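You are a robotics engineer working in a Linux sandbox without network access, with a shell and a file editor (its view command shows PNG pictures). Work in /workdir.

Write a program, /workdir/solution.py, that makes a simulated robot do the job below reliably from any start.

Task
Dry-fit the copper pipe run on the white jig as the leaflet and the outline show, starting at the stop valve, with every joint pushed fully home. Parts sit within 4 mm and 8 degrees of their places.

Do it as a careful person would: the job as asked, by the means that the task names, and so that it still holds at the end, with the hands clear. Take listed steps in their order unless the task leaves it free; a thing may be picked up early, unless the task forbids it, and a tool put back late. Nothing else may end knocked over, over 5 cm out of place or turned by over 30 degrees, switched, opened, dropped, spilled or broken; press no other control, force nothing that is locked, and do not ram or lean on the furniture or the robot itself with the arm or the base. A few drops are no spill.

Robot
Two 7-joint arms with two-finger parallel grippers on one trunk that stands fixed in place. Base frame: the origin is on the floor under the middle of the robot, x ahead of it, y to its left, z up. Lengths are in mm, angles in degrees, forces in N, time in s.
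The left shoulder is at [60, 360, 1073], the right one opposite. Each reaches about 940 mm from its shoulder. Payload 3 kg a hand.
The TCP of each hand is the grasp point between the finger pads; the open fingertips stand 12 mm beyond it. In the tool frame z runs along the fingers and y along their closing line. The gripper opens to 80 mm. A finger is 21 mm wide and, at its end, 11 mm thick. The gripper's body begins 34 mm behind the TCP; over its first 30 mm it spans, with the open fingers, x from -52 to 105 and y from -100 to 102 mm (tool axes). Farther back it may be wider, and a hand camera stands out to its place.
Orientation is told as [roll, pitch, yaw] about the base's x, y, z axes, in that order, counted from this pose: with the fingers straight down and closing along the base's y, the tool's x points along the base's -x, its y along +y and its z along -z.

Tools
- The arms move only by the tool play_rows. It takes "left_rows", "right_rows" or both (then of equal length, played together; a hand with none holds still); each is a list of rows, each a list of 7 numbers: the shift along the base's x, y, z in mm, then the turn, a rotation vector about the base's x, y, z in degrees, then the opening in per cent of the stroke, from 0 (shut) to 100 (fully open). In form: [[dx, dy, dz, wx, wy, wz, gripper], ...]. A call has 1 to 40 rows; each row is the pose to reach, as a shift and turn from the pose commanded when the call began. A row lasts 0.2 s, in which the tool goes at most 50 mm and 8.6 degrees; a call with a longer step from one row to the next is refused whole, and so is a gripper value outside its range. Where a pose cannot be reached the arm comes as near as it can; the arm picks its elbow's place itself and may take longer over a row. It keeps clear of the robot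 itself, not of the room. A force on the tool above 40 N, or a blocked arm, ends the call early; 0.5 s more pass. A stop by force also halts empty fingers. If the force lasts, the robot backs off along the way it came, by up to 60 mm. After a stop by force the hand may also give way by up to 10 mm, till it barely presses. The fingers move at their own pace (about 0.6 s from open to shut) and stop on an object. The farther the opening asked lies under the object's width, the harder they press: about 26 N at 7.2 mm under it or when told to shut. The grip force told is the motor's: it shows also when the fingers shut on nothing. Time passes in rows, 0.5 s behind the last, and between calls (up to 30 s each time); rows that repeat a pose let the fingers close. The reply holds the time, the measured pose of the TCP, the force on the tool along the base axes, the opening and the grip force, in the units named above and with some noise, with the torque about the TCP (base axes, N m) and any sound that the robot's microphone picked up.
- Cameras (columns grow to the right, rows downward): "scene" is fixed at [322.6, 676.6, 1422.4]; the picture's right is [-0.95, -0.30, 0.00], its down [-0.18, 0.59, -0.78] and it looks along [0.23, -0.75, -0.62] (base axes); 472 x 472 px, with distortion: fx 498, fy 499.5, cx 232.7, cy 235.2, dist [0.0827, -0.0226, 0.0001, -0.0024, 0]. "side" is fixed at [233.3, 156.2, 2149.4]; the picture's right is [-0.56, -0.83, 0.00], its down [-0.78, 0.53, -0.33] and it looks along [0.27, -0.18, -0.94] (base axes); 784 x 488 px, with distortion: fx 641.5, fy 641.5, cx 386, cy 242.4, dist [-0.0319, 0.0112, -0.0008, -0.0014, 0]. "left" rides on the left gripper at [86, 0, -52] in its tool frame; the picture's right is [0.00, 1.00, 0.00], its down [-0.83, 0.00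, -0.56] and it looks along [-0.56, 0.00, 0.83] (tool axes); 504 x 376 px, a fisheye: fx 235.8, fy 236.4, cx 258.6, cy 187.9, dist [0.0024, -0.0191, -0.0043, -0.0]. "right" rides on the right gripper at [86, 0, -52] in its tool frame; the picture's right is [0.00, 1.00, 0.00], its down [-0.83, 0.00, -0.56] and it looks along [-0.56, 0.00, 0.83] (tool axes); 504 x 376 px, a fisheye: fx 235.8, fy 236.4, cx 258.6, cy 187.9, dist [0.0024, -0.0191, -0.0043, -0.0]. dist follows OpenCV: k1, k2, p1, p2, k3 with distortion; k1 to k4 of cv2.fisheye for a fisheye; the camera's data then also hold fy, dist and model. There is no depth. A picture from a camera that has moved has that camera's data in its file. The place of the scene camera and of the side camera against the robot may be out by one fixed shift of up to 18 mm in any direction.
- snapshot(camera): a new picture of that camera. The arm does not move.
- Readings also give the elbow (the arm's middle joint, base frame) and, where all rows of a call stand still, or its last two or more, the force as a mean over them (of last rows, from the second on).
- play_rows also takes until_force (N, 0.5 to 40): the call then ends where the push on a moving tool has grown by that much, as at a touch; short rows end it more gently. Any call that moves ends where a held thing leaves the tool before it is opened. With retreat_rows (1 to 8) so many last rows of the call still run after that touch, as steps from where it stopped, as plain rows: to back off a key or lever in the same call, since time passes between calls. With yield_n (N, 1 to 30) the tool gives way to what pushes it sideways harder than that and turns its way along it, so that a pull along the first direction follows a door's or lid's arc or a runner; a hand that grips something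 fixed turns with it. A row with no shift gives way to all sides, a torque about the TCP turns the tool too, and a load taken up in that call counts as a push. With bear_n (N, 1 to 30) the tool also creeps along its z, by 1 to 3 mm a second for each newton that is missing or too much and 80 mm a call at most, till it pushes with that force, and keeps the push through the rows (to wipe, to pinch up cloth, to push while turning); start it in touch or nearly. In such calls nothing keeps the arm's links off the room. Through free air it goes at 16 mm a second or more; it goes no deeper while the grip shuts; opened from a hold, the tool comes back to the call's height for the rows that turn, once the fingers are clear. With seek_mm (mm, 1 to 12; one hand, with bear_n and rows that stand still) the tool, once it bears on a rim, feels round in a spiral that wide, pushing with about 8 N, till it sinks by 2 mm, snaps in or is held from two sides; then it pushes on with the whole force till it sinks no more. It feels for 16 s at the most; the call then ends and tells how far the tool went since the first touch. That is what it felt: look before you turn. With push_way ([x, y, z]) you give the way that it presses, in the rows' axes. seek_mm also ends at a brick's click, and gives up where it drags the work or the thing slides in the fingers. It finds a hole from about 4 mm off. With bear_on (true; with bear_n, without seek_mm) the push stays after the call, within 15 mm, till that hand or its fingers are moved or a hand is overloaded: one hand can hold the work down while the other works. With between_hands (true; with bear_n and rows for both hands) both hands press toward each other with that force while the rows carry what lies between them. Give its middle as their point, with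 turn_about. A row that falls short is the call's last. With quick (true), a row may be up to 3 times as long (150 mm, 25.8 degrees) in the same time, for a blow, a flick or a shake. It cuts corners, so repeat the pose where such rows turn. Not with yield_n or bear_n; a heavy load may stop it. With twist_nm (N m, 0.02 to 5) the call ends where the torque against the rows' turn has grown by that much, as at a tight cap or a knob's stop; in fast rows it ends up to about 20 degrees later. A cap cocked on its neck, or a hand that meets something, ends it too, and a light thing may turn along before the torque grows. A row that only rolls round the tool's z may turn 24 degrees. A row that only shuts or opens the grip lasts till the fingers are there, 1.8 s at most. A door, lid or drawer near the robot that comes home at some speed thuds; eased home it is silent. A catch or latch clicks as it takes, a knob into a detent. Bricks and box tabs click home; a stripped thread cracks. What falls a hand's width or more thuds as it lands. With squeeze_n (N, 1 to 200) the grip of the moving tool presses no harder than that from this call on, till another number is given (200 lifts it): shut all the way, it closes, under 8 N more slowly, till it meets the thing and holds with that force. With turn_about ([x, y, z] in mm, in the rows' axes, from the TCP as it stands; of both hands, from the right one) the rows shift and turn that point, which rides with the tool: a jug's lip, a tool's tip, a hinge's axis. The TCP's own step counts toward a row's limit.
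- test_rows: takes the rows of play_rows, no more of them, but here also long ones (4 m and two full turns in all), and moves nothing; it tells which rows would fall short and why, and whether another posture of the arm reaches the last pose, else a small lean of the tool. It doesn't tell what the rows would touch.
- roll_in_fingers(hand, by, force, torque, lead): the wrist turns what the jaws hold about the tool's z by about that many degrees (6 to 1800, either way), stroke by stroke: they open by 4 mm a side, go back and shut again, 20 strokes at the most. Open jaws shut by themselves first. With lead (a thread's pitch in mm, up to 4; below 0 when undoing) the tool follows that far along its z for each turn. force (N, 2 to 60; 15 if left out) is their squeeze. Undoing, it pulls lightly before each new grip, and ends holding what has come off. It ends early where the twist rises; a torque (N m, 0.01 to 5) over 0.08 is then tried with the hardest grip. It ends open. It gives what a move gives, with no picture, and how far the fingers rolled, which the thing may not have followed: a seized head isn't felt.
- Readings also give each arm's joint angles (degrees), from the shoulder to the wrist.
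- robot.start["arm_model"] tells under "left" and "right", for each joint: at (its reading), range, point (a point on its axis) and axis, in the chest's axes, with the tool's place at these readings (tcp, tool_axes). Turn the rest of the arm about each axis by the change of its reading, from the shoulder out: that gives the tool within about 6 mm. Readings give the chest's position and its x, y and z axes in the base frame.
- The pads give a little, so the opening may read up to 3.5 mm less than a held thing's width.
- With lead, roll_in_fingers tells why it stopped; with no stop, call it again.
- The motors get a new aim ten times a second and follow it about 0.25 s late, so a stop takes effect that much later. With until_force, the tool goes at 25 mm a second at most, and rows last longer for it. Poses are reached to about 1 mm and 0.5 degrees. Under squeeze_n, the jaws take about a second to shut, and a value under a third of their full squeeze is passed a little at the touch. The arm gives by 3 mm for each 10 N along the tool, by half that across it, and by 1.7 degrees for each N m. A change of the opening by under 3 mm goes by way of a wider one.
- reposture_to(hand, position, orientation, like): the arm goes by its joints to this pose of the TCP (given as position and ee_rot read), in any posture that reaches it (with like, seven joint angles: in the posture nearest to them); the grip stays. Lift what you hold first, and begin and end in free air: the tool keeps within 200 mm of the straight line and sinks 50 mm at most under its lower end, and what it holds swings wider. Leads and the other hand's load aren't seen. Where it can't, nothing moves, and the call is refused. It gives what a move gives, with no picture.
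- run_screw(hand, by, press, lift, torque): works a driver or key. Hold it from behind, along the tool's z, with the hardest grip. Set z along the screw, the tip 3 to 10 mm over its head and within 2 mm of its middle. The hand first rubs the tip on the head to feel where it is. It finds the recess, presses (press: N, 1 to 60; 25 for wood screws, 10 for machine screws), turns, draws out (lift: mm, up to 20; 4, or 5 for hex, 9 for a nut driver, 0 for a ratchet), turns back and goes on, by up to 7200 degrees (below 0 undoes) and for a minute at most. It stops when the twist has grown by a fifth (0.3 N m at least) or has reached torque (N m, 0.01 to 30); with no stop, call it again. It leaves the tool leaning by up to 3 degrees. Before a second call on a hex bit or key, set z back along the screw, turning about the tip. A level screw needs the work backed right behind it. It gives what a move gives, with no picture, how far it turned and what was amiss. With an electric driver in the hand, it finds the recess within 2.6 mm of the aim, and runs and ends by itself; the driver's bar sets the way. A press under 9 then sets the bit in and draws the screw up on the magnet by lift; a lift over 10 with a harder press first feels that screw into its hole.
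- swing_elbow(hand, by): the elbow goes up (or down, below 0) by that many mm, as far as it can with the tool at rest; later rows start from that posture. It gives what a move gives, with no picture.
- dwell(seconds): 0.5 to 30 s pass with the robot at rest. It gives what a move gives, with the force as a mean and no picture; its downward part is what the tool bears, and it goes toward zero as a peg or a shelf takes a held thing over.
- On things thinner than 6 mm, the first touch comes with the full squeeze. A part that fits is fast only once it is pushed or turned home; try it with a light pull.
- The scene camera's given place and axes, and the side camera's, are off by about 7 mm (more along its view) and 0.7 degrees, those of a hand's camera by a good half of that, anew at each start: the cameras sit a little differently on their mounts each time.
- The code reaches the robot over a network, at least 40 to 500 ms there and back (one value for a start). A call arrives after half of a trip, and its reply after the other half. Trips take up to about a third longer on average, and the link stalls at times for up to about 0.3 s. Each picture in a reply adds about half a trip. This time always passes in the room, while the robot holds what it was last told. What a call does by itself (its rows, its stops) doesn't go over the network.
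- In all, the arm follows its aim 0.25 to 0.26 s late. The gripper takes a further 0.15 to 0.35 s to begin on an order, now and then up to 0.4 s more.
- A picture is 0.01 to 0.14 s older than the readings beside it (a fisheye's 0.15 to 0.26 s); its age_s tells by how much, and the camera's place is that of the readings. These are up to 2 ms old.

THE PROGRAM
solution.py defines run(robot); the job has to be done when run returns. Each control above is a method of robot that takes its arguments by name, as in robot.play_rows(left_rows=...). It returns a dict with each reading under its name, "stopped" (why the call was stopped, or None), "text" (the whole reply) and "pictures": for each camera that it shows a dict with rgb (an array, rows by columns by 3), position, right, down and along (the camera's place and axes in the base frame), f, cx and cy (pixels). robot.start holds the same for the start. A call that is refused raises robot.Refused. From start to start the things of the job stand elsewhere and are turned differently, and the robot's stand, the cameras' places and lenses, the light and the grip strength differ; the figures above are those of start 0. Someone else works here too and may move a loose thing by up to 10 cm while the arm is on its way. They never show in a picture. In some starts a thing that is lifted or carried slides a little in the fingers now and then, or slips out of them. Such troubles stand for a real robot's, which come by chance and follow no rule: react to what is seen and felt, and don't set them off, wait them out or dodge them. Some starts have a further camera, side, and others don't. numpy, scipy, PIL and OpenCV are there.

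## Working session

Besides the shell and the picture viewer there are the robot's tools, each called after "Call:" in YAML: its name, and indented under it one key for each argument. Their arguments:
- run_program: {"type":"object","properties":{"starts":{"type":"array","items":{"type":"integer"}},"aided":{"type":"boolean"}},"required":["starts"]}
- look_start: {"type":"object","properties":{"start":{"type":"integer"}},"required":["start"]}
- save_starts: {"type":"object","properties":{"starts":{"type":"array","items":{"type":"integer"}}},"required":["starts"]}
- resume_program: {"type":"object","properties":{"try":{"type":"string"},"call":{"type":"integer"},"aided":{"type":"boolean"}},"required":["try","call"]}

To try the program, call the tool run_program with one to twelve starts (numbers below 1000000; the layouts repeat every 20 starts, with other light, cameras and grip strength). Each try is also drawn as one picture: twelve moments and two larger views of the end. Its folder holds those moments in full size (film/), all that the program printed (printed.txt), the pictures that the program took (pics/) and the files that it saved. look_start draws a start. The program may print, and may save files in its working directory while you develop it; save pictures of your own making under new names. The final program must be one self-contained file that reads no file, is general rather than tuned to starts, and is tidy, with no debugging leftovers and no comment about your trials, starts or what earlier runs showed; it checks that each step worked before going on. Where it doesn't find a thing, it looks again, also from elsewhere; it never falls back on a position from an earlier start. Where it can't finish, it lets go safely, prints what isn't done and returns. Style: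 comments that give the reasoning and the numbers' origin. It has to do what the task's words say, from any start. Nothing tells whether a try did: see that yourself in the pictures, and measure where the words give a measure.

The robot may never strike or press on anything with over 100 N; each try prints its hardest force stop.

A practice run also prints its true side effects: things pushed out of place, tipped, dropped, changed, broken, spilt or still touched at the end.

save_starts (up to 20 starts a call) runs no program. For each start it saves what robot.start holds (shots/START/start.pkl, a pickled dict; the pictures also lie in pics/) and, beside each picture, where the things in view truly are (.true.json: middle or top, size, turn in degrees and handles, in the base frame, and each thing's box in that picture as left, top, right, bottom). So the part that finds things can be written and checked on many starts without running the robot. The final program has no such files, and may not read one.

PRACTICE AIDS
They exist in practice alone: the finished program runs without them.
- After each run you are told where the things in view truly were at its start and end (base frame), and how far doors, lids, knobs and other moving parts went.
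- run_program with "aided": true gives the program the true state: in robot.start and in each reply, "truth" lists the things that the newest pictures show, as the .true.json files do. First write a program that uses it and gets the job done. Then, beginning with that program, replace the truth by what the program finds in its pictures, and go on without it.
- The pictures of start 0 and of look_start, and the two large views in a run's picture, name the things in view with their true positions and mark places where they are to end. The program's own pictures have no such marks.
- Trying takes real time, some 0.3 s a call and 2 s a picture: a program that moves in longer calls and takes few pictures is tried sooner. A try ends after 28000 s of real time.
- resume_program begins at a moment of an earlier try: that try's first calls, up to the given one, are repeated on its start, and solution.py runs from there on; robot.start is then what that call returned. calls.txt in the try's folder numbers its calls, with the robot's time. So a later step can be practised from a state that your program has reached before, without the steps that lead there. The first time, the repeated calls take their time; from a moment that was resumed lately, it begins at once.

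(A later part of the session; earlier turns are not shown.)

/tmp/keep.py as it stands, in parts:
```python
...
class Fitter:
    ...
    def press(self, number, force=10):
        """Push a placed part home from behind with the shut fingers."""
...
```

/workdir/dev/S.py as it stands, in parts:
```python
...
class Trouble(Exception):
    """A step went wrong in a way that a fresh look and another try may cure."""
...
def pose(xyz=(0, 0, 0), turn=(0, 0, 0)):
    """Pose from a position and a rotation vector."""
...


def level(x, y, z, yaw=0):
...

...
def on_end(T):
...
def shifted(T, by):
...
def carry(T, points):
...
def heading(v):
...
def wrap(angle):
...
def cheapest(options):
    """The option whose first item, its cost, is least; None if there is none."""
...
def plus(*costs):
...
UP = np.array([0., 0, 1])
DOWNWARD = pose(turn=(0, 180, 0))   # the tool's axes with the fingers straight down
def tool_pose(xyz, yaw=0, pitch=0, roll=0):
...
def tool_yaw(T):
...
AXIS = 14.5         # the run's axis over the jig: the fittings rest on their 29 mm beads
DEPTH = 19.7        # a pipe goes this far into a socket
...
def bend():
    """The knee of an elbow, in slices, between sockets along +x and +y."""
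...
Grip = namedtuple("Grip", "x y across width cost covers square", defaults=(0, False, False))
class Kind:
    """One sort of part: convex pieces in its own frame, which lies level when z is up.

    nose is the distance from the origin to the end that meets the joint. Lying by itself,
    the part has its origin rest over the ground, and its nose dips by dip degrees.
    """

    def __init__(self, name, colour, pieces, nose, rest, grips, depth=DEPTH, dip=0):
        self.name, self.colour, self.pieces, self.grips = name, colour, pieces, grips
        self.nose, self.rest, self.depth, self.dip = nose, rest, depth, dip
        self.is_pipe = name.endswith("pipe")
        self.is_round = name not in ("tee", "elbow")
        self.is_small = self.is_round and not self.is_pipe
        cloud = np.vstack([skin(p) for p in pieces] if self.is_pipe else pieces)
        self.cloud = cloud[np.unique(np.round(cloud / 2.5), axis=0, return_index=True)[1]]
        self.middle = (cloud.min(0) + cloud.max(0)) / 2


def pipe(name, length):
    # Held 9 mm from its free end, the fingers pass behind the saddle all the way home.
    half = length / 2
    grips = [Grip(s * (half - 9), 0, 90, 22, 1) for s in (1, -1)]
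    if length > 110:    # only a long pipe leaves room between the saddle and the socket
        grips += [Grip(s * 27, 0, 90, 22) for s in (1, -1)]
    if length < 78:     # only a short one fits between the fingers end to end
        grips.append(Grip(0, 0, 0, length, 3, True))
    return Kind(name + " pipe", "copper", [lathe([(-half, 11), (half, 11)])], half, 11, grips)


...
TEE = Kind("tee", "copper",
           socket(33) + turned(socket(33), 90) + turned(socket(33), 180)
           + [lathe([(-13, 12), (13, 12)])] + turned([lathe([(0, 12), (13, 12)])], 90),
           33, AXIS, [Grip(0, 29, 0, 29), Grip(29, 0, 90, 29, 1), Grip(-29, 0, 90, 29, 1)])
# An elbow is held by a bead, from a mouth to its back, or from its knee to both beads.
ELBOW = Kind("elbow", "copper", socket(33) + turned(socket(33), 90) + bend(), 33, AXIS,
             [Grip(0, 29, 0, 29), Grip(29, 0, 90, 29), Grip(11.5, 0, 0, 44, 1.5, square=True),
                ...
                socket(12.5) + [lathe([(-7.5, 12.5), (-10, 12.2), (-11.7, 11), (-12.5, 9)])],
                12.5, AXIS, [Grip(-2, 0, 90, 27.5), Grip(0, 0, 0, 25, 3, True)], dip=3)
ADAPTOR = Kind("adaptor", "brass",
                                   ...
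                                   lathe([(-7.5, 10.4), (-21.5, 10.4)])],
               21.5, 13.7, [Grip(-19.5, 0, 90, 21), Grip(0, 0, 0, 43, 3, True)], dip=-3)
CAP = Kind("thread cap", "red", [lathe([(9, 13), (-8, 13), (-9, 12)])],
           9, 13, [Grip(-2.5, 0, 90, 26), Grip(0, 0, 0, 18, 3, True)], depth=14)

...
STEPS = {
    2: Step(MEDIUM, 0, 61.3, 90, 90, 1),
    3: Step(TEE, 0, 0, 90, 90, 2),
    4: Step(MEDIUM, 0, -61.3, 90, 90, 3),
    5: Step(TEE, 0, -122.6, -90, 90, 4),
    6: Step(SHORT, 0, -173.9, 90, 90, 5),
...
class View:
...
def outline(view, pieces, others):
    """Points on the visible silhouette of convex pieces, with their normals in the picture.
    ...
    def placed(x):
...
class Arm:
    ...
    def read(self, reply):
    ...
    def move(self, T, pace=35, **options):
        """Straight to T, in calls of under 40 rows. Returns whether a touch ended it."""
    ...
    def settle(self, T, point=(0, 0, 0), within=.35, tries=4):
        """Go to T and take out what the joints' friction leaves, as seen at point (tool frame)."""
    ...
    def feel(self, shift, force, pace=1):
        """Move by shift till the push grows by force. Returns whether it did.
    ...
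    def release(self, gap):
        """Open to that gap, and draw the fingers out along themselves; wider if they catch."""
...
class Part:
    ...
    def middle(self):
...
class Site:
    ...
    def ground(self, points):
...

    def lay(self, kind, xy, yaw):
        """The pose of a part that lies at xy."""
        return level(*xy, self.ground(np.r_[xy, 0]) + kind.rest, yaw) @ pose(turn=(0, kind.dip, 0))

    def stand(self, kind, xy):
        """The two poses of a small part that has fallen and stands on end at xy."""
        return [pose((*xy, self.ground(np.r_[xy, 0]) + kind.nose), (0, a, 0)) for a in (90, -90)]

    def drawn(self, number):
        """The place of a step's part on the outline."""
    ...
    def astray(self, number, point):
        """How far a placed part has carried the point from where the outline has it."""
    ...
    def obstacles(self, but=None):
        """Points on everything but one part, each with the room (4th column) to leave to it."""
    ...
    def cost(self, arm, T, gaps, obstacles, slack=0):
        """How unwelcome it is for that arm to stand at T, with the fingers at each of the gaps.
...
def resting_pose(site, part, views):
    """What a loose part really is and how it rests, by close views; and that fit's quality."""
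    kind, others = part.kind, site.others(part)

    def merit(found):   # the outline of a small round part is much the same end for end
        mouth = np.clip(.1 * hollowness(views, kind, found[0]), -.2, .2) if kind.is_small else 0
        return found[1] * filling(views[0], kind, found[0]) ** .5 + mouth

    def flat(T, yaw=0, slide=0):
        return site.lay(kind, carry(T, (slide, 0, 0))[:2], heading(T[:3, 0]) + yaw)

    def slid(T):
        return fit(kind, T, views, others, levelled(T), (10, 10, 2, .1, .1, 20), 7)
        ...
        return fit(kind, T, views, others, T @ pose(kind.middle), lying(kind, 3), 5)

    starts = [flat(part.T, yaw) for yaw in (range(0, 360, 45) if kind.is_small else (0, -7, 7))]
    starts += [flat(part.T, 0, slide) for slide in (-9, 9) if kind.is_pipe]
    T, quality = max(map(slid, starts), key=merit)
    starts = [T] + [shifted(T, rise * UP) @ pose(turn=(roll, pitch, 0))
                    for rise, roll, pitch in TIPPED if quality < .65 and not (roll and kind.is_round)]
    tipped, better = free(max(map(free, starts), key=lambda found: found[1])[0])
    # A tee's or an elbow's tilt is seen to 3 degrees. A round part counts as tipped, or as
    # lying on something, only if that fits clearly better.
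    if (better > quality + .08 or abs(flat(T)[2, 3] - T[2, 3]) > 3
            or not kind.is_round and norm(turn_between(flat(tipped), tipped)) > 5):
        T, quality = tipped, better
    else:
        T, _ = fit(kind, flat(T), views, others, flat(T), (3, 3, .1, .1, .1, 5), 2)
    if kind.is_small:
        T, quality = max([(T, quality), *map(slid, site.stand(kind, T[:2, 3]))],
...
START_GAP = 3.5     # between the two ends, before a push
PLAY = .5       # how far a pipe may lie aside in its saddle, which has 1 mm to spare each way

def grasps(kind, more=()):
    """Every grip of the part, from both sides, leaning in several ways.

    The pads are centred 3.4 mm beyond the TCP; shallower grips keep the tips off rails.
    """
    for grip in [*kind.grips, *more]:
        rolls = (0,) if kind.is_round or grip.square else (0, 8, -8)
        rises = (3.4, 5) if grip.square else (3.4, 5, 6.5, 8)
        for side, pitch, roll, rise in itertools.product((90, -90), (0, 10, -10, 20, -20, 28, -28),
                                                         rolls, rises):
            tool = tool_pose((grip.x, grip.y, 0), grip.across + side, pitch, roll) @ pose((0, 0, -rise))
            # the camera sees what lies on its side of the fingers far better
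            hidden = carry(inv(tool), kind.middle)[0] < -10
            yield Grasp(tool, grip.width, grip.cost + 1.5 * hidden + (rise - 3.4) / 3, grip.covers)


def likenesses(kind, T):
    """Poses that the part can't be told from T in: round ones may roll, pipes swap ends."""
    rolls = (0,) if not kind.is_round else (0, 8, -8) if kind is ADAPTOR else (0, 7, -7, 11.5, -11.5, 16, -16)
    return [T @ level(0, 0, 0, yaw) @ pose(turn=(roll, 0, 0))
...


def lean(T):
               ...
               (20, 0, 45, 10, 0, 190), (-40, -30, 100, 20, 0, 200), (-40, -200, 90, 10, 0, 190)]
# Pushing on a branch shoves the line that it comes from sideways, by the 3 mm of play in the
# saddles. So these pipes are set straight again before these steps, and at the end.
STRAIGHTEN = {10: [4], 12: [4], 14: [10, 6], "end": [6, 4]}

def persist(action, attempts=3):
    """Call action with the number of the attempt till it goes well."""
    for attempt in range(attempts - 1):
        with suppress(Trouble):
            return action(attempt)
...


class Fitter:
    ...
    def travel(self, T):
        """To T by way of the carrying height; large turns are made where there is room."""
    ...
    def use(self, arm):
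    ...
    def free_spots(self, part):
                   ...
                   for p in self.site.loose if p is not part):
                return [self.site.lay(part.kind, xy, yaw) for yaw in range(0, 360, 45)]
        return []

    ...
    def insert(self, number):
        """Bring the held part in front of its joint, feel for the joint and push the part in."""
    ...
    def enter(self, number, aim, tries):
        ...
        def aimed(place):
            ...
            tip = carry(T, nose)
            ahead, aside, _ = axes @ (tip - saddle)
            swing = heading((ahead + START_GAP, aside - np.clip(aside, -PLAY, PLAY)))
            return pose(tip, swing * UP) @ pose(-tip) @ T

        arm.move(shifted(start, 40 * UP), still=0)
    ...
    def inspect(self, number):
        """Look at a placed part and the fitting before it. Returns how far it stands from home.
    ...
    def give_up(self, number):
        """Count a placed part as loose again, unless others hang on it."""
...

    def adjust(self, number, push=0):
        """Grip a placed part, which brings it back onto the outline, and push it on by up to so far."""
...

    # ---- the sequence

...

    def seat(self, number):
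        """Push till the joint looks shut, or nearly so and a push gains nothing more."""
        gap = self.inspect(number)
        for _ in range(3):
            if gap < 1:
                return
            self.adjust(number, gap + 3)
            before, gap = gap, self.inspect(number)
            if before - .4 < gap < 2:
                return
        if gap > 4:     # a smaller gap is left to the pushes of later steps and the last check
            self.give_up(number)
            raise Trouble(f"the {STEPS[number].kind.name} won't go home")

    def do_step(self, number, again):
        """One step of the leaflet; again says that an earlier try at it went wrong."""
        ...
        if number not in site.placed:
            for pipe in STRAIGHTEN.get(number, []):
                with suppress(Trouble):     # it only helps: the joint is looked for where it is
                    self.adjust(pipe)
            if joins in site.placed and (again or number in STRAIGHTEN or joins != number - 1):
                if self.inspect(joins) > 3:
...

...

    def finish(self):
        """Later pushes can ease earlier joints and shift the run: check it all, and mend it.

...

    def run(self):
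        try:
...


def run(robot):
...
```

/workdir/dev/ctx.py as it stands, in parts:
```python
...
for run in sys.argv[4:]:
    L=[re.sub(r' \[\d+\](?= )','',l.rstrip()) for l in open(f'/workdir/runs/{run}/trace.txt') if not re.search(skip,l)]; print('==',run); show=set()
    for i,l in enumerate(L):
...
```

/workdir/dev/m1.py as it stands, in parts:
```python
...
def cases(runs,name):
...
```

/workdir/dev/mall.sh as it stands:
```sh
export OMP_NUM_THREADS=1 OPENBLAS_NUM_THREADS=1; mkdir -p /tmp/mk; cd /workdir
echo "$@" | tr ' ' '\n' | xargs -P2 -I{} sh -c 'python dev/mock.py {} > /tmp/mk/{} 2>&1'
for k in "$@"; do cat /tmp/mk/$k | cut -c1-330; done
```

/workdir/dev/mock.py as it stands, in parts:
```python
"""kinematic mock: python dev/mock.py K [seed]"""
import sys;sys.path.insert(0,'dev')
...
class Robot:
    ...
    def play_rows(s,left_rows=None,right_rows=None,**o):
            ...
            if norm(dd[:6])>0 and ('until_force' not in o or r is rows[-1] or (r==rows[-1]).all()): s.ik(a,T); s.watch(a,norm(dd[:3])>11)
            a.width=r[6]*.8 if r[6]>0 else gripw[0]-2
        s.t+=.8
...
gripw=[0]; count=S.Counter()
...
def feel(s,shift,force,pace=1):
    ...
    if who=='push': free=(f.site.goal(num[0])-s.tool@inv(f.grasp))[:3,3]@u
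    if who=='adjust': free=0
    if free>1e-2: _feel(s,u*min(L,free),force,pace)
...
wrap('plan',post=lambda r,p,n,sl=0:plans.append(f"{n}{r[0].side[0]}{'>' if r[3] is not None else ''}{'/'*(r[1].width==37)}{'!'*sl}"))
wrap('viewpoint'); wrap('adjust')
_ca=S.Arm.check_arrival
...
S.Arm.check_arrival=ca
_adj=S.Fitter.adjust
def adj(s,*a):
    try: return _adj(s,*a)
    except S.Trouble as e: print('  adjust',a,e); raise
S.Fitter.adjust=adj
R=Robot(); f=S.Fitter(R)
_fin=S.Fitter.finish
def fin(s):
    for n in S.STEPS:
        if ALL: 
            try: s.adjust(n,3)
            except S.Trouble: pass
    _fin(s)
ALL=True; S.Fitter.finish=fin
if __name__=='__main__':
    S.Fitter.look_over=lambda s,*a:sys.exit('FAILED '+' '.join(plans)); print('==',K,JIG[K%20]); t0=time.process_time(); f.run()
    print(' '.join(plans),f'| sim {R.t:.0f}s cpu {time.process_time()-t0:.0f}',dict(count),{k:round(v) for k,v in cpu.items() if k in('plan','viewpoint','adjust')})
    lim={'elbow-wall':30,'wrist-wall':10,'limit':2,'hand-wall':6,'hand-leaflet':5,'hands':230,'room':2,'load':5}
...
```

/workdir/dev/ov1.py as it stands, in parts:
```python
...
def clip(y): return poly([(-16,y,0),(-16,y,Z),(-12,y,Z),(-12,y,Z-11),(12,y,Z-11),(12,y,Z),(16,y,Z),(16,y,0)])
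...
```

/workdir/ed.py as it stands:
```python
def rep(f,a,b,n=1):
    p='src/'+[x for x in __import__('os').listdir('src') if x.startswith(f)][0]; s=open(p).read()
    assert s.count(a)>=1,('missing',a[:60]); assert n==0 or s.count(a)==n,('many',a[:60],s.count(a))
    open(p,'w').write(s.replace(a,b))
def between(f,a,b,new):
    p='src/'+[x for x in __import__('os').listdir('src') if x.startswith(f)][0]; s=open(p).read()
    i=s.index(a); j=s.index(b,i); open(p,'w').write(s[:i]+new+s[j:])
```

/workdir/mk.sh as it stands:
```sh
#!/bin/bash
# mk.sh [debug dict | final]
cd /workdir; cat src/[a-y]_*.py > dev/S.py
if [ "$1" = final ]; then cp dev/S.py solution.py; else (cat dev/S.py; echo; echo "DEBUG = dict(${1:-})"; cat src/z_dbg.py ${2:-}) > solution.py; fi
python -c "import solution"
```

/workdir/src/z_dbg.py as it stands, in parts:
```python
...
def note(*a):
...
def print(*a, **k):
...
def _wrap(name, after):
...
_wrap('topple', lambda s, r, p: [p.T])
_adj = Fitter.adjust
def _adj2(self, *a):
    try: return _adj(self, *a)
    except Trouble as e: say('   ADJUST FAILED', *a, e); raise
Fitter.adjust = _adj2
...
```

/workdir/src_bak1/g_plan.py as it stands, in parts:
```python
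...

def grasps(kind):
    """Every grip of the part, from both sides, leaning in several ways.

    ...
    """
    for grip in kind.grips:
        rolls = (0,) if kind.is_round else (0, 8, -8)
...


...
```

```bash
cd /workdir && cat > /tmp/e1.py <<'EOF'
import sys; sys.path.insert(0,'/workdir')
from ed import *
# ---- press
between('h_', "# Pushing on a branch shoves the line", "\n\n\ndef persist", '''# Pushing on a branch shoves the line that it comes from aside, by the 3 mm of play in the
# saddles, and can ease its joints. So before these steps, and at the end, fittings are pushed
# back: the fitting's step, the heading, and how far past the outline it may go. All of these
# pushes close the joints ahead of them, and the last ones are too short to lever on any other.
HOME = 5        # so far that it stops by itself
RIGHTING = {12: [(5, 0, 0), (11, 90, 0)],
            14: [(11, 90, 0), (7, 90, HOME), (7, 180, 0)],
            "end": [(7, 90, HOME), (13, -90, HOME), (11, 90, 0), (9, 0, HOME), (16, 0, HOME),
                    (7, 180, 0), (11, 180, 1)]}''')
between('h_', "    def adjust(self, number, push=0):", "    # ---- the sequence", '''    def press(self, number, toward, past):
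        """Push a placed part in that heading with the shut fingers, to past mm beyond the outline.

        It stops earlier at 8 N, which is well over a joint's friction.
        """
        site, part = self.site, self.site.placed[number]
        way, origin = (site.jig @ level(0, 0, 0, toward))[:3, 0], site.drawn(number)[:3, 3]
        on_an_end = part.kind.is_round or part.kind is TEE and toward == STEPS[number].push
        back = origin - way * (part.kind.nose if on_an_end else 12)
        lag = max(0, -site.astray(number, origin) @ way) + 7    # it may have moved since it was seen
        everything, others = site.obstacles(), site.obstacles(but=part)
        best = cheapest((plus(cost, site.cost(arm, shifted(touch, way * min(past, 2)), [0], others),
                              lean(touch) / 15, 3 * (arm is not self.arm),
                              abs(wrap(tool_yaw(touch) - tool_yaw(arm.aim))) / 180), arm, touch)
                        for arm in self.arms for touch in pushers(back, way)
                        if (cost := site.cost(arm, shifted(touch, -way * lag), [0], everything)) is not None)
        if not best:
            raise Trouble(f"the fingers don't get behind the {part.kind.name}")
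        _, arm, touch = best
        self.use(arm)
        arm.opening, above = 0, shifted(touch, -way * lag) @ pose((0, 0, -30))
        self.travel(above @ pose((0, 0, -15)))
        arm.settle(above, within=.6, tries=2)
        if arm.feel(touch[:3, 2] * 30, 7, pace=3):
            arm.move(above, still=0)
            raise Trouble(f"the fingers met something behind the {part.kind.name}")
        for _ in range(3):      # the joints' friction leaves up to 1 mm of a move undone
            rest = past + (touch - arm.tool)[:3, 3] @ way
            if rest < .3 or arm.feel(way * rest, 8):
                break
        note("pressed", number, toward, (arm.tool - touch)[:3, 3] @ way, arm.force @ way, arm.side, touch @ DOWNWARD)
        arm.move(shifted(arm.aim, -way * 4), still=0)
        arm.release(0)

    def set_right(self, when):
        """Do the pushes that are due before that step."""
        for number, toward, past in RIGHTING.get(when, []):
            if number in self.site.placed:
                with suppress(Trouble):     # the look that follows tells what is left to do
                    self.press(number, toward, past)

''')
between('h_', "    def seat(self, number):", "    def do_step(", '''    def seat(self, number):
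        """Push till the joint looks shut, or nearly so and a push gains nothing more."""
        gap = self.inspect(number)
        for _ in range(3):
            if gap < .7:
                return
            self.press(number, STEPS[number].push, HOME)
            before, gap = gap, self.inspect(number)
            if before - .7 < gap < 2:
                return
        if gap > 4:     # a smaller gap is left to the pushes of later steps and the last check
            self.give_up(number)
            raise Trouble(f"the {STEPS[number].kind.name} won't go home")

''')
rep('h_', '''            for pipe in STRAIGHTEN.get(number, []):
                with suppress(Trouble):     # it only helps: the joint is looked for where it is
                    self.adjust(pipe)
            if joins in site.placed and (again or number in STRAIGHTEN or joins != number - 1):''',
'''            self.set_right(number)
            if joins in site.placed and (again or number in RIGHTING or joins != number - 1):''')
between('h_', "    def finish(self):", "    def run(self):", '''    def fault(self, number):
        """A fitting's gap and its distance from the outline, as a share of what may be left.

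        The pictures are good to about 1 mm. A bad reading is taken again, as a few are far out.
        """
        worst = np.inf
        for _ in range(2):
            if worst > 1 and number in self.site.placed:
                with suppress(Trouble):
                    gap = self.inspect(number)
                    off = norm(self.site.astray(number, self.site.drawn(number)[:3, 3]))
                    worst = min(worst, max(gap / 1.5, off / 3.3))
        return worst

    def finish(self):
        """Later pushes can ease earlier joints and shift the run: push it all together, and check it."""
        for _ in range(3):
            self.set_right("end")
            faults = {n: self.fault(n) for n, step in STEPS.items() if not step.kind.is_pipe}
            if max(faults.values()) <= 1 or len(self.site.placed) < len(STEPS):
                break
        self.seated -= {n for n, fault in faults.items() if fault > 1.3}

''')
rep('g_', "def grasps(kind, more=()):", "def grasps(kind):")
rep('g_', "    for grip in [*kind.grips, *more]:", "    for grip in kind.grips:")
rep('g_', '''def likenesses(kind, T):''', '''def pushers(point, way):
    """Tool poses in which the shut fingers, going that way, touch the point.

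    Their tips are 21 mm square and reach up to 7 mm below it. They never lead, as they would
    lift the part, and the fingers' sloping backs never overhang it.
    """
    for yaw, pitch, roll, depth in itertools.product((0, 90, 180, 270), (0, 10, -10, 20, -20, 28, -28),
                                                     (0, 8, -8), (7, 3, -2.5)):
        tool = tool_pose(point, heading(way) + yaw, pitch, roll) @ pose((0, 0, depth - 12))
        side, back, lead = way @ tool[:3, :3]
        if lead < .02 and (abs(back) < .5 or lead > -.02):
            # leaning over a round back of 12 mm radius, they touch it a little sooner
            yield shifted(tool, -way * ((10.5 + 12) / np.hypot(side, back) - 12))


def likenesses(kind, T):''')
# ---- vertical pivot
rep('h_', '''            ahead, aside, _ = axes @ (tip - saddle)
            swing = heading((ahead + START_GAP, aside - np.clip(aside, -PLAY, PLAY)))
            return pose(tip, swing * UP) @ pose(-tip) @ T
''', '''            ahead, aside, _ = axes @ (tip - saddle) + (START_GAP, 0, 0)
            swing = heading((ahead, aside - np.clip(aside, -PLAY, PLAY)))
            dip = heading((ahead, max(0, -place[1] - .25)))
            return pose(tip, swing * UP + dip * axes[1]) @ pose(-tip) @ T
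''')
# ---- resting dips
rep('b_', '''    nose is the distance from the origin to the end that meets the joint. Lying by itself,
    the part has its origin rest over the ground, and its nose dips by dip degrees.
    """

    def __init__(self, name, colour, pieces, nose, rest, grips, depth=DEPTH, dip=0):
        self.name, self.colour, self.pieces, self.grips = name, colour, pieces, grips
        self.nose, self.rest, self.depth, self.dip = nose, rest, depth, dip
''', '''    nose is the distance from the origin to the end that meets the joint. dips holds the
    angles by which the nose may dip when the part lies by itself, the usual one first.
    """

    def __init__(self, name, colour, pieces, nose, grips, depth=DEPTH, dips=(0,)):
        self.name, self.colour, self.pieces, self.grips = name, colour, pieces, grips
        self.nose, self.depth, self.dips = nose, depth, dips
''')
rep('b_', '''        self.middle = (cloud.min(0) + cloud.max(0)) / 2
''', '''        self.middle = (cloud.min(0) + cloud.max(0)) / 2
        self.rest = -cloud[:, 2].min()      # its origin's height over the ground, when level
''')
rep('b_', "half, 11, grips)", "half, grips)")
rep('b_', "33, AXIS, [Grip(0, 29, 0, 29), Grip(29, 0, 90, 29, 1)", "33, [Grip(0, 29, 0, 29), Grip(29, 0, 90, 29, 1)")
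rep('b_', "bend(), 33, AXIS,", "bend(), 33,")
rep('b_', "12.5, AXIS, [Grip(-2, 0, 90, 27.5), Grip(0, 0, 0, 25, 3, True)], dip=3)", "12.5, [Grip(-2, 0, 90, 27.5), Grip(0, 0, 0, 25, 3, True)], dips=(-8, 3))")
rep('b_', "21.5, 13.7, [Grip(-19.5, 0, 90, 21), Grip(0, 0, 0, 43, 3, True)], dip=-3)", "21.5, [Grip(-19.5, 0, 90, 21), Grip(0, 0, 0, 43, 3, True)], dips=(-3,))")
rep('b_', "9, 13, [Grip(-2.5", "9, [Grip(-2.5")
EOF
python /tmp/e1.py; grep -h "measure .*stop end" runs/02[79]*/trace.txt | cut -c1-150 | head -40; cat dev/m7.py
```

```text
994s measure [1] stop end [612.7 -394.7 767.8 -0.1 3.0 -179.1] 0.76 # 353 true [0.3 0.7 1.2] -90.00 93
1671s measure [2] stop end [612.9 -460.5 767.8 0.0 3.0 -178.9] 0.68 # 466 true [0.1 0.5 1.2] -90.00 93
1734s measure [2] stop end [575.4 49.2 765.7 0.0 3.0 -85.7] 0.85 # 478 true [-0.4 0.8 0.3] -2.00 83
958s measure [1] stop end [477.5 -390.8 768.3 -0.0 3.0 -178.8] 0.85 # 276 true [-0.5 0.8 0.7] -88.00 93
2106s measure [1] stop end [478.9 -456.2 768.3 -0.0 3.0 -88.1] 0.58 # 521 true [0.1 0.2 0.7] -88.00 93
2242s measure [1] stop end [479.1 -456.5 768.2 -0.0 3.0 179.8] 0.73 # 607 true [-1.1 0.5 0.8] -88.00 86
2307s measure [2] stop end [420.8 45.8 766.2 0.0 3.0 -2.3] 0.75 # 619 true [-0.8 0.2 -0.2] 87.00 83
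1621s measure [1] stop end [675.8 -390.2 768.2 -0.0 3.0 175.6] 0.85 # 665 true [-0.8 1.2 0.8] -93.00 93
2555s measure [2] stop end [671.5 -455.6 768.1 0.0 3.0 178.1] 0.86 # 806 true [0.5 0.6 0.9] -93.00 93
2628s measure [2] stop end [621.8 44.7 766.0 0.1 3.0 -1.3] 0.79 # 818 true [-0.8 1.3 -0.0] 89.00 83
1000s measure [2] stop end [525.4 -524.9 768.2 0.0 3.0 -176.3] 0.82 # 386 true [0.6 -0.1 0.8] -85.00 93
2086s measure [2] stop end [531.2 -590.5 768.2 0.0 3.0 -175.6] 0.77 # 785 true [0.8 0.5 0.8] -85.00 93
2152s measure [2] stop end [470.0 -102.1 766.1 0.0 3.0 0.6] 0.89 # 797 true [-0.0 0.1 -0.1] 90.00 83
1126s measure [1] stop end [659.0 -459.6 768.4 0.0 3.0 -179.8] 0.79 # 533 true [-1.0 0.6 0.6] -89.00 93
1196s measure [1] stop end [721.3 -325.4 768.3 -0.0 3.0 29.4] 0.71 # 659 true [-1.3 0.4 -0.3] -65.00 82
2121s measure [2] stop end [659.8 -525.3 768.4 0.0 3.0 -178.9] 0.78 # 811 true [0.2 0.3 0.6] -89.00 93
2173s measure [2] stop end [624.7 -52.3 766.6 0.4 -16.7 178.8] 0.88 # 822 true [0.3 0.3 -0.6] -90.00 82
1158s measure [1] stop end [636.6 -489.4 768.0 -0.0 3.0 -173.0] 0.72 # 184 true [0.4 0.4 1.0] -82.00 93
1769s measure [2] stop end [644.9 -554.5 768.1 -0.0 3.0 -171.5] 0.55 # 290 true [1.1 0.5 0.9] -82.00 93
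1840s measure [3] stop end [570.7 -54.4 766.0 -0.0 3.0 -1.9] 0.45 # 304 true [0.3 0.4 -0.0] 88.00 82
1019s measure [2] stop end [592.7 -455.4 768.6 0.0 3.0 -179.7] 0.69 # 152 true [0.3 0.4 0.4] -92.00 93
1566s measure [1] stop end [590.8 -522.4 768.6 -0.0 3.0 179.8] 0.56 # 244 true [0.2 0.4 0.4] -92.00 93
1650s measure [2] stop end [519.4 1.5 766.6 0.0 3.0 3.6] 0.46 # 258 true [-0.4 -0.5 -0.6] 89.00 83
1021s measure [2] stop end [545.3 -383.9 768.2 -0.0 3.0 -177.4] 0.68 # 152 true [-0.3 -0.1 0.8] -87.00 93
1714s measure [1] stop end [548.9 -449.4 768.2 0.1 3.0 -174.1] 0.69 # 275 true [-0.9 -0.6 0.8] -87.00 93
1805s measure [2] stop end [545.2 -448.1 768.2 0.0 3.0 -174.6] 0.49 # 293 true [-0.2 0.1 -0.2] -84.00 82
1878s measure [2] stop end [548.2 -449.9 768.1 0.0 3.0 -176.2] 0.72 # 311 true [-0.2 -0.1 -0.1] -87.00 88
1971s measure [2] stop end [620.0 -310.7 768.2 -0.1 3.0 -45.6] 0.55 # 329 true [-1.0 -0.3 -0.2] 40.00 82
1193s measure [1] stop end [560.7 -390.7 768.2 0.0 3.0 -180.0] 0.73 # 205 true [0.3 0.7 0.8] -89.00 93
1930s measure [3] stop end [560.9 -456.5 768.3 0.0 3.0 -178.0] 0.61 # 333 true [1.1 0.5 0.7] -89.00 93
2005s measure [3] stop end [519.4 45.8 766.2 0.1 3.0 -1.9] 0.51 # 347 true [0.6 0.2 -0.2] 89.00 83
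1084s measure [3] stop end [474.0 -425.1 768.0 -0.0 3.0 -173.5] 0.63 # 204 true [1.0 0.1 1.0] -84.00 93
1558s measure [1] stop end [479.8 -491.2 768.0 0.1 3.0 -171.8] 0.51 # 297 true [1.2 0.2 1.0] -84.00 93
1622s measure [2] stop end [421.0 -3.9 765.9 0.1 3.0 -0.9] 0.51 # 311 true [-0.0 0.9 0.1] 90.00 83
1700s measure [2] stop end [416.8 20.0 764.3 -0.4 -90.0 -20.5] 0.89 # 335 true [0.2 0.0 -0.3] 21.00 0
1797s measure [3] stop end [423.8 -1.9 766.3 -0.0 -15.5 -148.1] 0.45 # 347 true [0.2 -0.1 -0.3] 136.00 82
1031s measure [1] stop end [658.1 -459.4 767.8 0.1 3.0 179.8] 0.58 # 183 true [-0.1 0.4 1.2] -89.00 93
1634s measure [2] stop end [659.7 -525.2 767.8 -0.0 3.0 -178.4] 0.67 # 302 true [0.3 0.2 1.2] -89.00 93
1689s measure [2] stop end [624.0 -52.7 765.8 -0.4 3.0 -178.9] 0.46 # 316 true [-0.0 0.7 0.2] -90.00 82
1752s measure [2] stop end [561.5 -86.4 765.7 -0.1 3.0 -124.5] 0.43 # 334 true [0.5 0.4 0.3] 165.00 82
from m1 import *
R=sys.argv[1].split(',')
S.note=lambda *a:print('   ',np.round(a[1:],2),end=' ')
for run,f,k,T0,views,others,c,yaw,tl in cases(R,['thread cap','stop end','adaptor']):
    f.site.others=lambda p:others
    p,q=S.resting_pose(f.site,S.Part(k,T0),views)
    print(run[4:],k.name,round(q,2),round(S.wrap(S.heading(p.T[:3,0])-yaw-(90 if k is S.CAP else -90))),(c-p.middle()).round(1),'END' if S.on_end(p.T) else '')
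```

```bash
cd /workdir && cat > /tmp/e2.py <<'EOF'
import sys; sys.path.insert(0,'/workdir')
from ed import *
between('f_', "    def lay(self, kind, xy, yaw):", "    def stand(self", '''    def lay(self, kind, xy, yaw, dip=0):
        """The pose of a part that lies at xy, with the one of its dips that is nearest to dip."""
        tilt = pose(turn=(0, min(kind.dips, key=lambda d: abs(d - dip)), 0))
        rest = -carry(tilt, np.vstack(kind.pieces))[:, 2].min()
        return level(*xy, self.ground(np.r_[xy, 0]) + rest, yaw) @ tilt

''')
rep('b_', '''dips holds the
    angles by which the nose may dip when the part lies by itself, the usual one first.''', '''dips holds the
    angles by which the nose may dip when the part lies by itself, on flat ground or in rails.''')
rep('f_', '''    def flat(T, yaw=0, slide=0):
        return site.lay(kind, carry(T, (slide, 0, 0))[:2], heading(T[:3, 0]) + yaw)
''', '''    def flat(T, yaw=0, slide=0):
        return site.lay(kind, carry(T, (slide, 0, 0))[:2], heading(T[:3, 0]) + yaw, dip)
''')
rep('f_', "    kind, others = part.kind, site.others(part)\n\n    def merit", "    kind, others, dip = part.kind, site.others(part), 0\n\n    def merit")
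rep('f_', '''    # A tee's or an elbow's tilt''', '''    dip = -np.degrees(np.arcsin(tipped[2, 0]))
    if len(kind.dips) > 1:
        T, quality = slid(flat(T))
    # A tee's or an elbow's tilt''')
rep('h_', "return [self.site.lay(part.kind, xy, yaw) for yaw in range(0, 360, 45)]", "return [self.site.lay(part.kind, xy, yaw, -90) for yaw in range(0, 360, 45)]")
EOF
python /tmp/e2.py; cat dev/m1.py | head -40
```

```text
from t1 import *
def cases(runs,name):
    for run in runs:
        f,v,V,L=site_of(run); ks=kinds(S)
        for line in open(f'runs/{run}/trace.txt'):
            m=re.search(r"measure \[\d+\] (.*) \[(.*)\] \S+ # (\d+) true \[(.*)\] (\S+) (\d+)",line)
            if not m or (name and m.group(1) not in name): continue
            k=ks[m.group(1)]; p=np.array(m.group(2).split(),float); T=S.pose(p[:3]); T[:3,:3]=S.Rotation.from_euler('xyz',p[3:],degrees=True).as_matrix()
            i=int(m.group(3)); e=L[i]
            while L[i-1]['who']=='measure' and L[i-1]['views']==e['views']: i-=1
            views=[V[j] for j in e['views']]
            for w in views: w.board=f.site.kit(); w.maps.clear()
            yield run,f,k,L[i]['start'],views,e['others'],S.carry(T,k.middle)+np.array(m.group(4).split(),float),float(m.group(5)),int(m.group(6))
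RUNS=['016_start0','016_start3','016_start4','016_start19','021_start3','021_start4','021_start8','021_start18','021_start19','024_start2','025_start22']
def tilt(T): return np.degrees(np.arccos(min(1,T[2,2])))
if __name__=='__main__':
    for run,f,k,T0,views,others,c,yaw,tl in cases(RUNS,sys.argv[1:]):
        flat=f.site.lay(k,T0[:2,3],S.heading(T0[:3,0])); T,q=S.fit(k,flat,views,others,flat,(10,10,2,.1,.1,20),7); out=[]
        for it in range(3):
            P=T@S.pose(k.middle); T,q2=S.fit(k,T,views,others,P,S.lying(k,3),5 if it==0 else 3); out.append(f'{tilt(T):5.1f} {q2:.2f}')
        print(run,f'true {tl:2d} flat {q:.2f} |',' |'.join(out),show(S,T)[3:5],(c-S.carry(T,k.middle)).round(1))
```

```bash
cd /workdir && cat > /tmp/e3.py <<'EOF'
import sys; sys.path.insert(0,'/workdir')
from ed import *
between('f_', "    def lay(self, kind, xy, yaw, dip=0):", "    def stand(self", '''    def lay(self, kind, xy, yaw, dip=None):
        """The pose of a part that lies at xy; on flat ground, unless its dip is given."""
        tilt = pose(turn=(0, kind.dips[0] if dip is None else dip, 0))
        rest = -carry(tilt, np.vstack(kind.pieces))[:, 2].min()
        return level(*xy, self.ground(np.r_[xy, 0]) + rest, yaw) @ tilt

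''')
rep('f_', '''    def flat(T, yaw=0, slide=0):
        return site.lay(kind, carry(T, (slide, 0, 0))[:2], heading(T[:3, 0]) + yaw, dip)
''', '''    def flat(T, yaw=0, slide=0):
        dip = min(kind.dips, key=lambda d: abs(np.sin(np.radians(d)) + T[2, 0]))
        return site.lay(kind, carry(T, (slide, 0, 0))[:2], heading(T[:3, 0]) + yaw, dip)
''')
rep('f_', "    kind, others, dip = part.kind, site.others(part), 0\n", "    kind, others = part.kind, site.others(part)\n")
rep('f_', '''    dip = -np.degrees(np.arcsin(tipped[2, 0]))
    if len(kind.dips) > 1:
        T, quality = slid(flat(T))
''', '''    if len(kind.dips) > 1:      # the free fit tells which of them it has
        T, quality = slid(flat(tipped))
''')
rep('h_', "yaw, -90) for yaw", "yaw) for yaw")
EOF
python /tmp/e3.py; ./mk.sh; sed -n 1,40p dev/t1.py; cat dev/m8.py
```

```text
import sys;sys.path.insert(0,'dev')
import S,re,json,time; from dbg import *
S.note=lambda *a:None
def truth(k):
    out={}
    for f in glob.glob(f'shots/{k%20}/**/*.true.json',recursive=True):
        d=json.load(open(f)); d=[v for v in d.values() if isinstance(v,list) and v and isinstance(v[0],dict)][0] if isinstance(d,dict) else d
        for t in d:
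            if 'centre' in t: out[t['name']+str(t['centre'])]=t
    return list(out.values())
def site_of(run):
    V,L=load(S,run); t=open(f'runs/{run}/trace.txt').read()
    i=int(re.search(r"take_stock \S+ \d+ v (\d+)",t).group(1)); v=V[i]
    jig=[e for e in L if e['who']=='cal'][0]['r'][0]; f=S.Fitter.__new__(S.Fitter); f.site=site=S.Site(jig); table=jig@S.pose((0,0,-12))
    board,size,wall=S.find_board(v,table); site.walls=[wall,*(S.find_leaflet(V[i-1],table) or S.find_leaflet(v,table))]; site.boards[1:]=[(board,-size/2,size/2)]
    v.board=site.kit(); v.maps.clear()
    return f,v,V,L
if __name__=='__main__':
  for run in sys.argv[1:]:
    f,v,V,L=site_of(run); t0=time.time(); f.take_stock(v,f.site.boards[1][0][:3,3]); tr=truth(int(run.split('start')[1])); bad=[]; errs=[]
    for p in f.site.loose:
        key=p.kind.name.split()[0] if p.kind.is_pipe else p.kind.name.split()[-1]
        t=min((t for t in tr if key in t['name'].split()),key=lambda t:np.linalg.norm(t['centre']-p.middle()))
        e=np.linalg.norm(t['centre']-p.middle()); a=abs((S.heading(p.T[:3,0])-t['yaw']+45)%90-45); errs.append(e)
        if e>3.5 or (a>4 and not p.kind.is_small): bad.append((p.kind.name,round(e),round(a)))
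    print(run,len(f.site.loose),'med',round(np.median(errs),1),bad,round(time.time()-t0),'s')
from m1 import *
for run,f,k,T0,views,others,c,yaw,tl in cases(sys.argv[1].split(','),['stop end']):
    if tl<60 or tl>120: continue
    f.site.others=lambda p:others; S.note=lambda *a:None
    k.dip=3; p,q=S.resting_pose(f.site,S.Part(k,T0),views); out=[]
    for dip in (3,-3,-8):
        k.dip=dip; T=f.site.lay(k,p.T[:2,3],S.heading(p.T[:3,0]))
        T=S.shifted(T,(0,0,8.3*np.sin(np.radians(dip))))
        T,q=S.fit(k,T,views,others,S.levelled(T),(3,3,.3,.1,.1,5),2); out.append(q)
    k.dip=3; T=p.T
    for _ in range(3): T,q=S.fit(k,T,views,others,T,(3,3,1,.1,15,5),3)
    print(run[4:],tl,np.round(out,2),'free dip',round(-np.degrees(np.arcsin(T[2,0])),1),round(q,2), 'z',round(c[2]-f.site.ground(c),1))Traceback (most recent call last):
  File "<string>", line 1, in <module>
    import solution
  File "/workdir/solution.py", line 2113, in <module>
    _wrap('adjust', lambda s, r, *a: [*a, s.arm.side, s.arm.tool @ DOWNWARD])
    ~~~~~^^^^^^^^^^^^^^^^^^^^^^^^^^^^^^^^^^^^^^^^^^^^^^^^^^^^^^^^^^^^^^^^^^^^
  File "/workdir/solution.py", line 2097, in _wrap
    f = getattr(Fitter, name)
AttributeError: type object 'Fitter' has no attribute 'adjust'
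```

```bash
cd /workdir && python - <<'EOF'
import re
s=open('src/z_dbg.py').read()
s=s.replace("_wrap('adjust', lambda s, r, *a: [*a, s.arm.side, s.arm.tool @ DOWNWARD])\n","")
s=s.replace("Fitter.adjust","Fitter.press").replace("ADJUST FAILED","PRESS FAILED")
open('src/z_dbg.py','w').write(s)
s=open('dev/mock.py').read()
s=s.replace("if who=='adjust': free=0","if who=='press' and abs(u[2])<.3: free=L-max(0,sys._getframe(1).f_locals['past']-2)")
s=s.replace("wrap('adjust')","wrap('press')").replace("'viewpoint','adjust'","'viewpoint','press'")
s=s.replace("_adj=S.Fitter.adjust","_adj=S.Fitter.press").replace("S.Fitter.adjust=adj","S.Fitter.press=adj").replace("print('  adjust',a,e)","print('  press',a,e)")
s=s.replace("""_fin=S.Fitter.finish
def fin(s):
    for n in S.STEPS:
        if ALL: 
            try: s.adjust(n,3)
            except S.Trouble: pass
    _fin(s)
ALL=True; S.Fitter.finish=fin""","""_seat=S.Fitter.seat
def seat(s,n):
    _seat(s,n)
    try: s.press(n,S.STEPS[n].push,S.HOME)
    except S.Trouble: pass
S.Fitter.seat=seat
def note(*a):
    if a[0]=='pressed':
        e=S.Rotation.from_matrix(a[6][:3,:3]).as_euler('xyz',degrees=True).round().astype(int); presses.append(f"{a[1]}:{a[2]}{a[5][0]}({e[2]},{e[1]},{e[0]};{a[6][2,3]-764:.0f})")
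presses=[]; S.note=note""")
s=s.replace("    lim={","    print(' '.join(presses))\n    lim={")
s=s.replace("a.width=r[6]*.8 if r[6]>0 else gripw[0]-2","a.width=r[6]*.8 if r[6]>0 or not ('squeeze_n' in o or f.held) else gripw[0]-2")
open('dev/mock.py','w').write(s)
EOF
sed -i 's/cut -c1-330/cut -c1-700/' dev/mall.sh
./mk.sh; cat > dev/m9.py <<'EOF'
from m1 import *
for run,f,k,T0,views,others,c,yaw,tl in cases(sys.argv[1].split(','),['stop end']):
    f.site.others=lambda p:others
    p,q=S.resting_pose(f.site,S.Part(k,T0),views)
    print(run[4:],tl,round(q,2),'dip',round(-np.degrees(np.arcsin(p.T[2,0])),1),'yaw',round(S.wrap(S.heading(p.T[:3,0])-yaw+90)),(c-p.middle()).round(1),'END' if S.on_end(p.T) else '')
EOF
export OMP_NUM_THREADS=1; (cd /workdir; PYTHONPATH=dev python dev/m9.py 027_start0,027_start18,027_start19,027_start3,027_start8 > /tmp/a1 2>&1 & PYTHONPATH=dev python dev/m9.py 029_start1,029_start2,029_start5,029_start6,029_start7,029_start8 > /tmp/a2 2>&1; wait); cat /tmp/a1 /tmp/a2
```

```text
Traceback (most recent call last):
  File "/workdir/dev/m9.py", line 1, in <module>
    from m1 import *
  File "/workdir/dev/m1.py", line 1, in <module>
    from t1 import *
  File "/workdir/dev/t1.py", line 2, in <module>
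    import S,re,json,time; from dbg import *
    ^^^^^^^^^^^^^^^^^^^^^
  File "/workdir/dev/S.py", line 10, in <module>
    import cv2
ModuleNotFoundError: No module named 'cv2'
Traceback (most recent call last):
  File "/workdir/dev/m9.py", line 1, in <module>
    from m1 import *
  File "/workdir/dev/m1.py", line 1, in <module>
    from t1 import *
  File "/workdir/dev/t1.py", line 2, in <module>
    import S,re,json,time; from dbg import *
    ^^^^^^^^^^^^^^^^^^^^^
  File "/workdir/dev/S.py", line 10, in <module>
    import cv2
ModuleNotFoundError: No module named 'cv2'
```

```bash
cd /workdir; export OMP_NUM_THREADS=1; (python dev/m9.py 027_start0,027_start18,027_start19,027_start3,027_start8 > /tmp/a1 2>&1 & python dev/m9.py 029_start1,029_start2,029_start5,029_start6,029_start7,029_start8 > /tmp/a2 2>&1; wait); cat /tmp/a1 /tmp/a2
```

```text
start0 93 0.79 dip 3.0 yaw 0 [0.3 0.7 0.8] 
start0 93 0.69 dip 3.0 yaw 1 [0.1 0.5 0.8] 
start0 83 0.83 dip -8.0 yaw 4 [-0.5  0.9  1.2] 
start18 93 0.8 dip 3.0 yaw -1 [-0.5  0.8  0.3] 
start18 93 0.76 dip 3.0 yaw -1 [-0.1  0.2  0.3] 
start18 86 0.79 dip 3.0 yaw -2 [-1.1  0.7  0.4] 
start18 83 0.87 dip -8.0 yaw 1 [-0.5  0.3  0.7] 
start19 93 0.81 dip 3.0 yaw -1 [-0.9  1.3  0.5] 
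start19 93 0.86 dip 3.0 yaw 1 [0.5 0.6 0.5] 
start19 83 0.86 dip -8.0 yaw 0 [-0.5  1.3  0.9] 
start3 93 0.83 dip 3.0 yaw -1 [ 0.6 -0.1  0.4] 
start3 93 0.77 dip 3.0 yaw -1 [0.8 0.6 0.4] 
start3 83 0.93 dip -8.0 yaw -1 [-0.   0.1  0.7] 
start8 93 0.8 dip 3.0 yaw -1 [-1.   0.6  0.2] 
start8 82 0.83 dip -8.0 yaw -175 [-1.   0.5  0.6] 
start8 93 0.81 dip 3.0 yaw 1 [0.3 0.3 0.2] 
start8 82 0.82 dip -8.0 yaw -1 [0.3 0.3 0.6] 
start1 93 0.79 dip 3.0 yaw -1 [0.5 0.4 0.6] 
start1 93 0.73 dip 3.0 yaw 1 [1.2 0.5 0.6] 
start1 82 0.91 dip -8.0 yaw 1 [-0.2  0.4  0.9] 
start2 93 0.79 dip 3.0 yaw 2 [ 0.4  0.3 -0. ] 
start2 93 0.82 dip 3.0 yaw 2 [ 0.3  0.4 -0. ] 
start2 83 0.96 dip -8.0 yaw 5 [-0.4 -0.5  0.3] 
start5 93 0.79 dip 3.0 yaw -1 [-0.2 -0.2  0.4] 
start5 93 0.78 dip 3.0 yaw 3 [-0.9 -0.6  0.4] 
start5 82 0.83 dip -8.0 yaw -1 [-0.7 -0.   0.7] 
start5 88 0.88 dip 3.0 yaw 1 [-0.1 -0.1 -0.5] 
start5 82 0.85 dip -8.0 yaw 6 [-0.4 -0.4  0.7] 
start6 93 0.83 dip 3.0 yaw -1 [0.5 0.7 0.4] 
start6 93 0.72 dip 3.0 yaw 1 [1.  0.5 0.3] 
start6 83 0.86 dip -8.0 yaw -1 [0.5 0.2 0.7] 
start7 93 0.84 dip 3.0 yaw 1 [1.1 0.1 0.6] 
start7 93 0.77 dip 3.0 yaw 2 [1.1 0.2 0.6] 
start7 83 0.9 dip -8.0 yaw 0 [-0.1  0.8  1. ] 
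start7 0 0.84 dip -90.0 yaw 81 [ 0.3  0.  -0.2] END
start7 82 0.87 dip -8.0 yaw 166 [ 0.  -0.1  1. ] 
start8 93 0.82 dip 3.0 yaw -1 [-0.   0.4  0.8] 
start8 93 0.79 dip 3.0 yaw 1 [0.4 0.2 0.8] 
start8 82 0.79 dip -8.0 yaw -3 [0.  0.7 1.1] 
start8 82 0.89 dip -8.0 yaw 160 [0.7 0.6 1.2] 
```

```bash
cd /workdir; timeout 570 bash dev/mall.sh 8 19 10 3
```

```text
== 8 (712, 61)
The run is fitted and checked.
2r 3r 4r 5r 6r 7r 8r 9r 10r 11r! 11r 12r> 12l 13r> 13l 14r 15r 16r> 16r | sim 2297s cpu 104 {'repost': 199, 'look': 116} {'viewpoint': 9, 'plan': 41, 'press': 19}
2:90r(180,10,0;17) 3:90r(180,0,0;17) 4:90r(90,0,0;17) 5:90r(0,0,0;17) 6:90r(90,0,0;17) 7:90r(90,0,0;17) 8:0r(180,0,0;17) 9:0r(180,0,0;8) 10:180r(0,-20,8;16) 11:180r(180,28,0;15) 5:0r(180,0,0;17) 11:90r(180,10,0;17) 12:-90l(180,20,0;16) 13:-90l(180,20,0;16) 11:90r(0,-10,0;17) 7:90r(0,0,0;17) 7:180r(0,0,0;17) 14:0r(180,0,0;17) 15:0r(180,0,0;17) 16:0r(180,0,0;8) 7:90r(90,0,0;17) 13:-90l(0,-20,0;16) 11:90r(0,-10,0;17) 9:0r(0,0,0;8) 16:0r(0,0,0;8) 7:180r(0,0,0;17) 11:180r(0,-20,8;16)
{'elbow-wall': 139, 'wrist-wall': 29, 'limit': 13, 'hand-wall': 6, 'hand-leaflet': 6, 'hands': 417, 'room': 8, 'load': 16}
== 19 (712, 161)
The run is fitted and checked.
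2r> 2l 3r 4r 5r 6r 7r 8r 9r 10r> 10l 11r! 11r 12r> 12l 13r> 13l 14r> 14r 15r 16r> 16r | sim 2647s cpu 128 {'repost': 235, 'look': 125} {'viewpoint': 9, 'plan': 57, 'press': 21}
2:90l(-90,0,0;17) 3:90r(180,20,0;16) 4:90r(180,10,0;17) 5:90r(90,0,0;17) 6:90r(90,0,0;17) 7:90r(0,0,0;17) 8:0r(180,0,0;17) 9:0r(180,0,0;8) 10:180l(180,28,0;15) 11:180l(0,-20,-8;16) 5:0l(0,0,0;17) 11:90l(-90,-28,8;15) 12:-90l(-90,0,8;17) 13:-90l(-90,0,8;11) 11:90l(90,28,-8;15) 7:90l(180,20,0;16) 7:180l(180,20,0;16) 14:0r(180,0,0;17) 15:0r(180,0,0;17) 16:0r(0,0,0;8) 7:90r(0,0,0;17) 13:-90l(0,-10,0;17) 11:90l(90,28,-8;15) 9:0l(0,0,0;8) 16:0l(0,0,0;8) 7:180l(0,-20,0;16) 11:180l(180,28,0;15)
{'elbow-wall': 42, 'wrist-wall': 17, 'limit': 11, 'hand-wall': 8, 'hand-leaflet': 8, 'hands': 368, 'room': 8, 'load': 15}
== 10 (512, 61)
The run is fitted and checked.
2r 3l 4r 5r 6r 7r 8r 9r 10r 11r 12r 13r> 13r 14r> 14l 15r 16r> 16l | sim 2262s cpu 110 {'repost': 201, 'look': 116} {'viewpoint': 12, 'plan': 38, 'press': 22}
2:90r(90,0,0;17) 3:90l(180,0,0;17) 4:90r(90,0,0;17) 5:90r(0,0,0;17) 6:90r(0,0,0;17) 7:90r(180,0,0;17) 8:0r(180,0,0;17) 9:0r(180,0,0;8) 10:180r(0,0,0;17) 11:180r(0,0,0;17) 5:0r(0,0,0;17) 11:90r(0,0,0;17) 12:-90r(90,0,0;17) 13:-90r(90,0,0;17) 11:90r(0,0,0;17) 7:90r(0,0,0;17) 7:180r(0,0,0;17) 14:0l(180,0,0;17) 15:0r(180,-10,8;17) 16:0l(180,0,0;8) 7:90l(180,0,0;17) 13:-90l(-90,0,0;17) 11:90l(0,0,0;17) 9:0l(0,0,8;11) 16:0l(0,0,0;8) 7:180l(0,0,0;17) 11:180l(0,0,0;17)
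{'elbow-wall': 112, 'wrist-wall': 15, 'limit': 2, 'hand-wall': 6, 'hands': 288, 'hand-leaflet': 7, 'room': 8, 'load': 11}
== 3 (562, 11)
The run is fitted and checked.
2r 3r 4r 5r 6r 7r 8r 9r 10r 11r> 11r 12r 13r> 13r 14r> 14l 15r 16r> 16l | sim 2178s cpu 107 {'repost': 171, 'look': 119} {'viewpoint': 12, 'plan': 40, 'press': 21}
2:90r(90,0,0;17) 3:90r(180,0,0;17) 4:90r(90,0,0;17) 5:90r(0,0,0;17) 6:90r(0,0,0;17) 7:90r(90,0,0;17) 8:0r(180,0,0;17) 9:0r(180,0,0;8) 10:180r(0,0,0;17) 11:180r(0,0,0;17) 5:0r(0,0,0;17) 11:90r(0,0,0;17) 12:-90r(90,0,0;17) 13:-90r(90,0,0;17) 11:90r(0,0,0;17) 7:90r(0,0,0;17) 7:180r(0,0,0;17) 14:0l(180,0,0;17) 15:0r(180,-10,8;17) 16:0l(180,0,0;8) 7:90l(180,10,0;17) 13:-90l(-90,0,0;17) 11:90l(-90,-10,8;17) 9:0l(-90,0,0;17) 16:0l(180,0,0;8) 7:180l(180,10,8;17) 11:180l(180,28,-8;15)
{'elbow-wall': 176, 'wrist-wall': 14, 'limit': 11, 'hand-wall': 11, 'hand-leaflet': 7, 'hands': 264, 'room': 8, 'load': 16}
```

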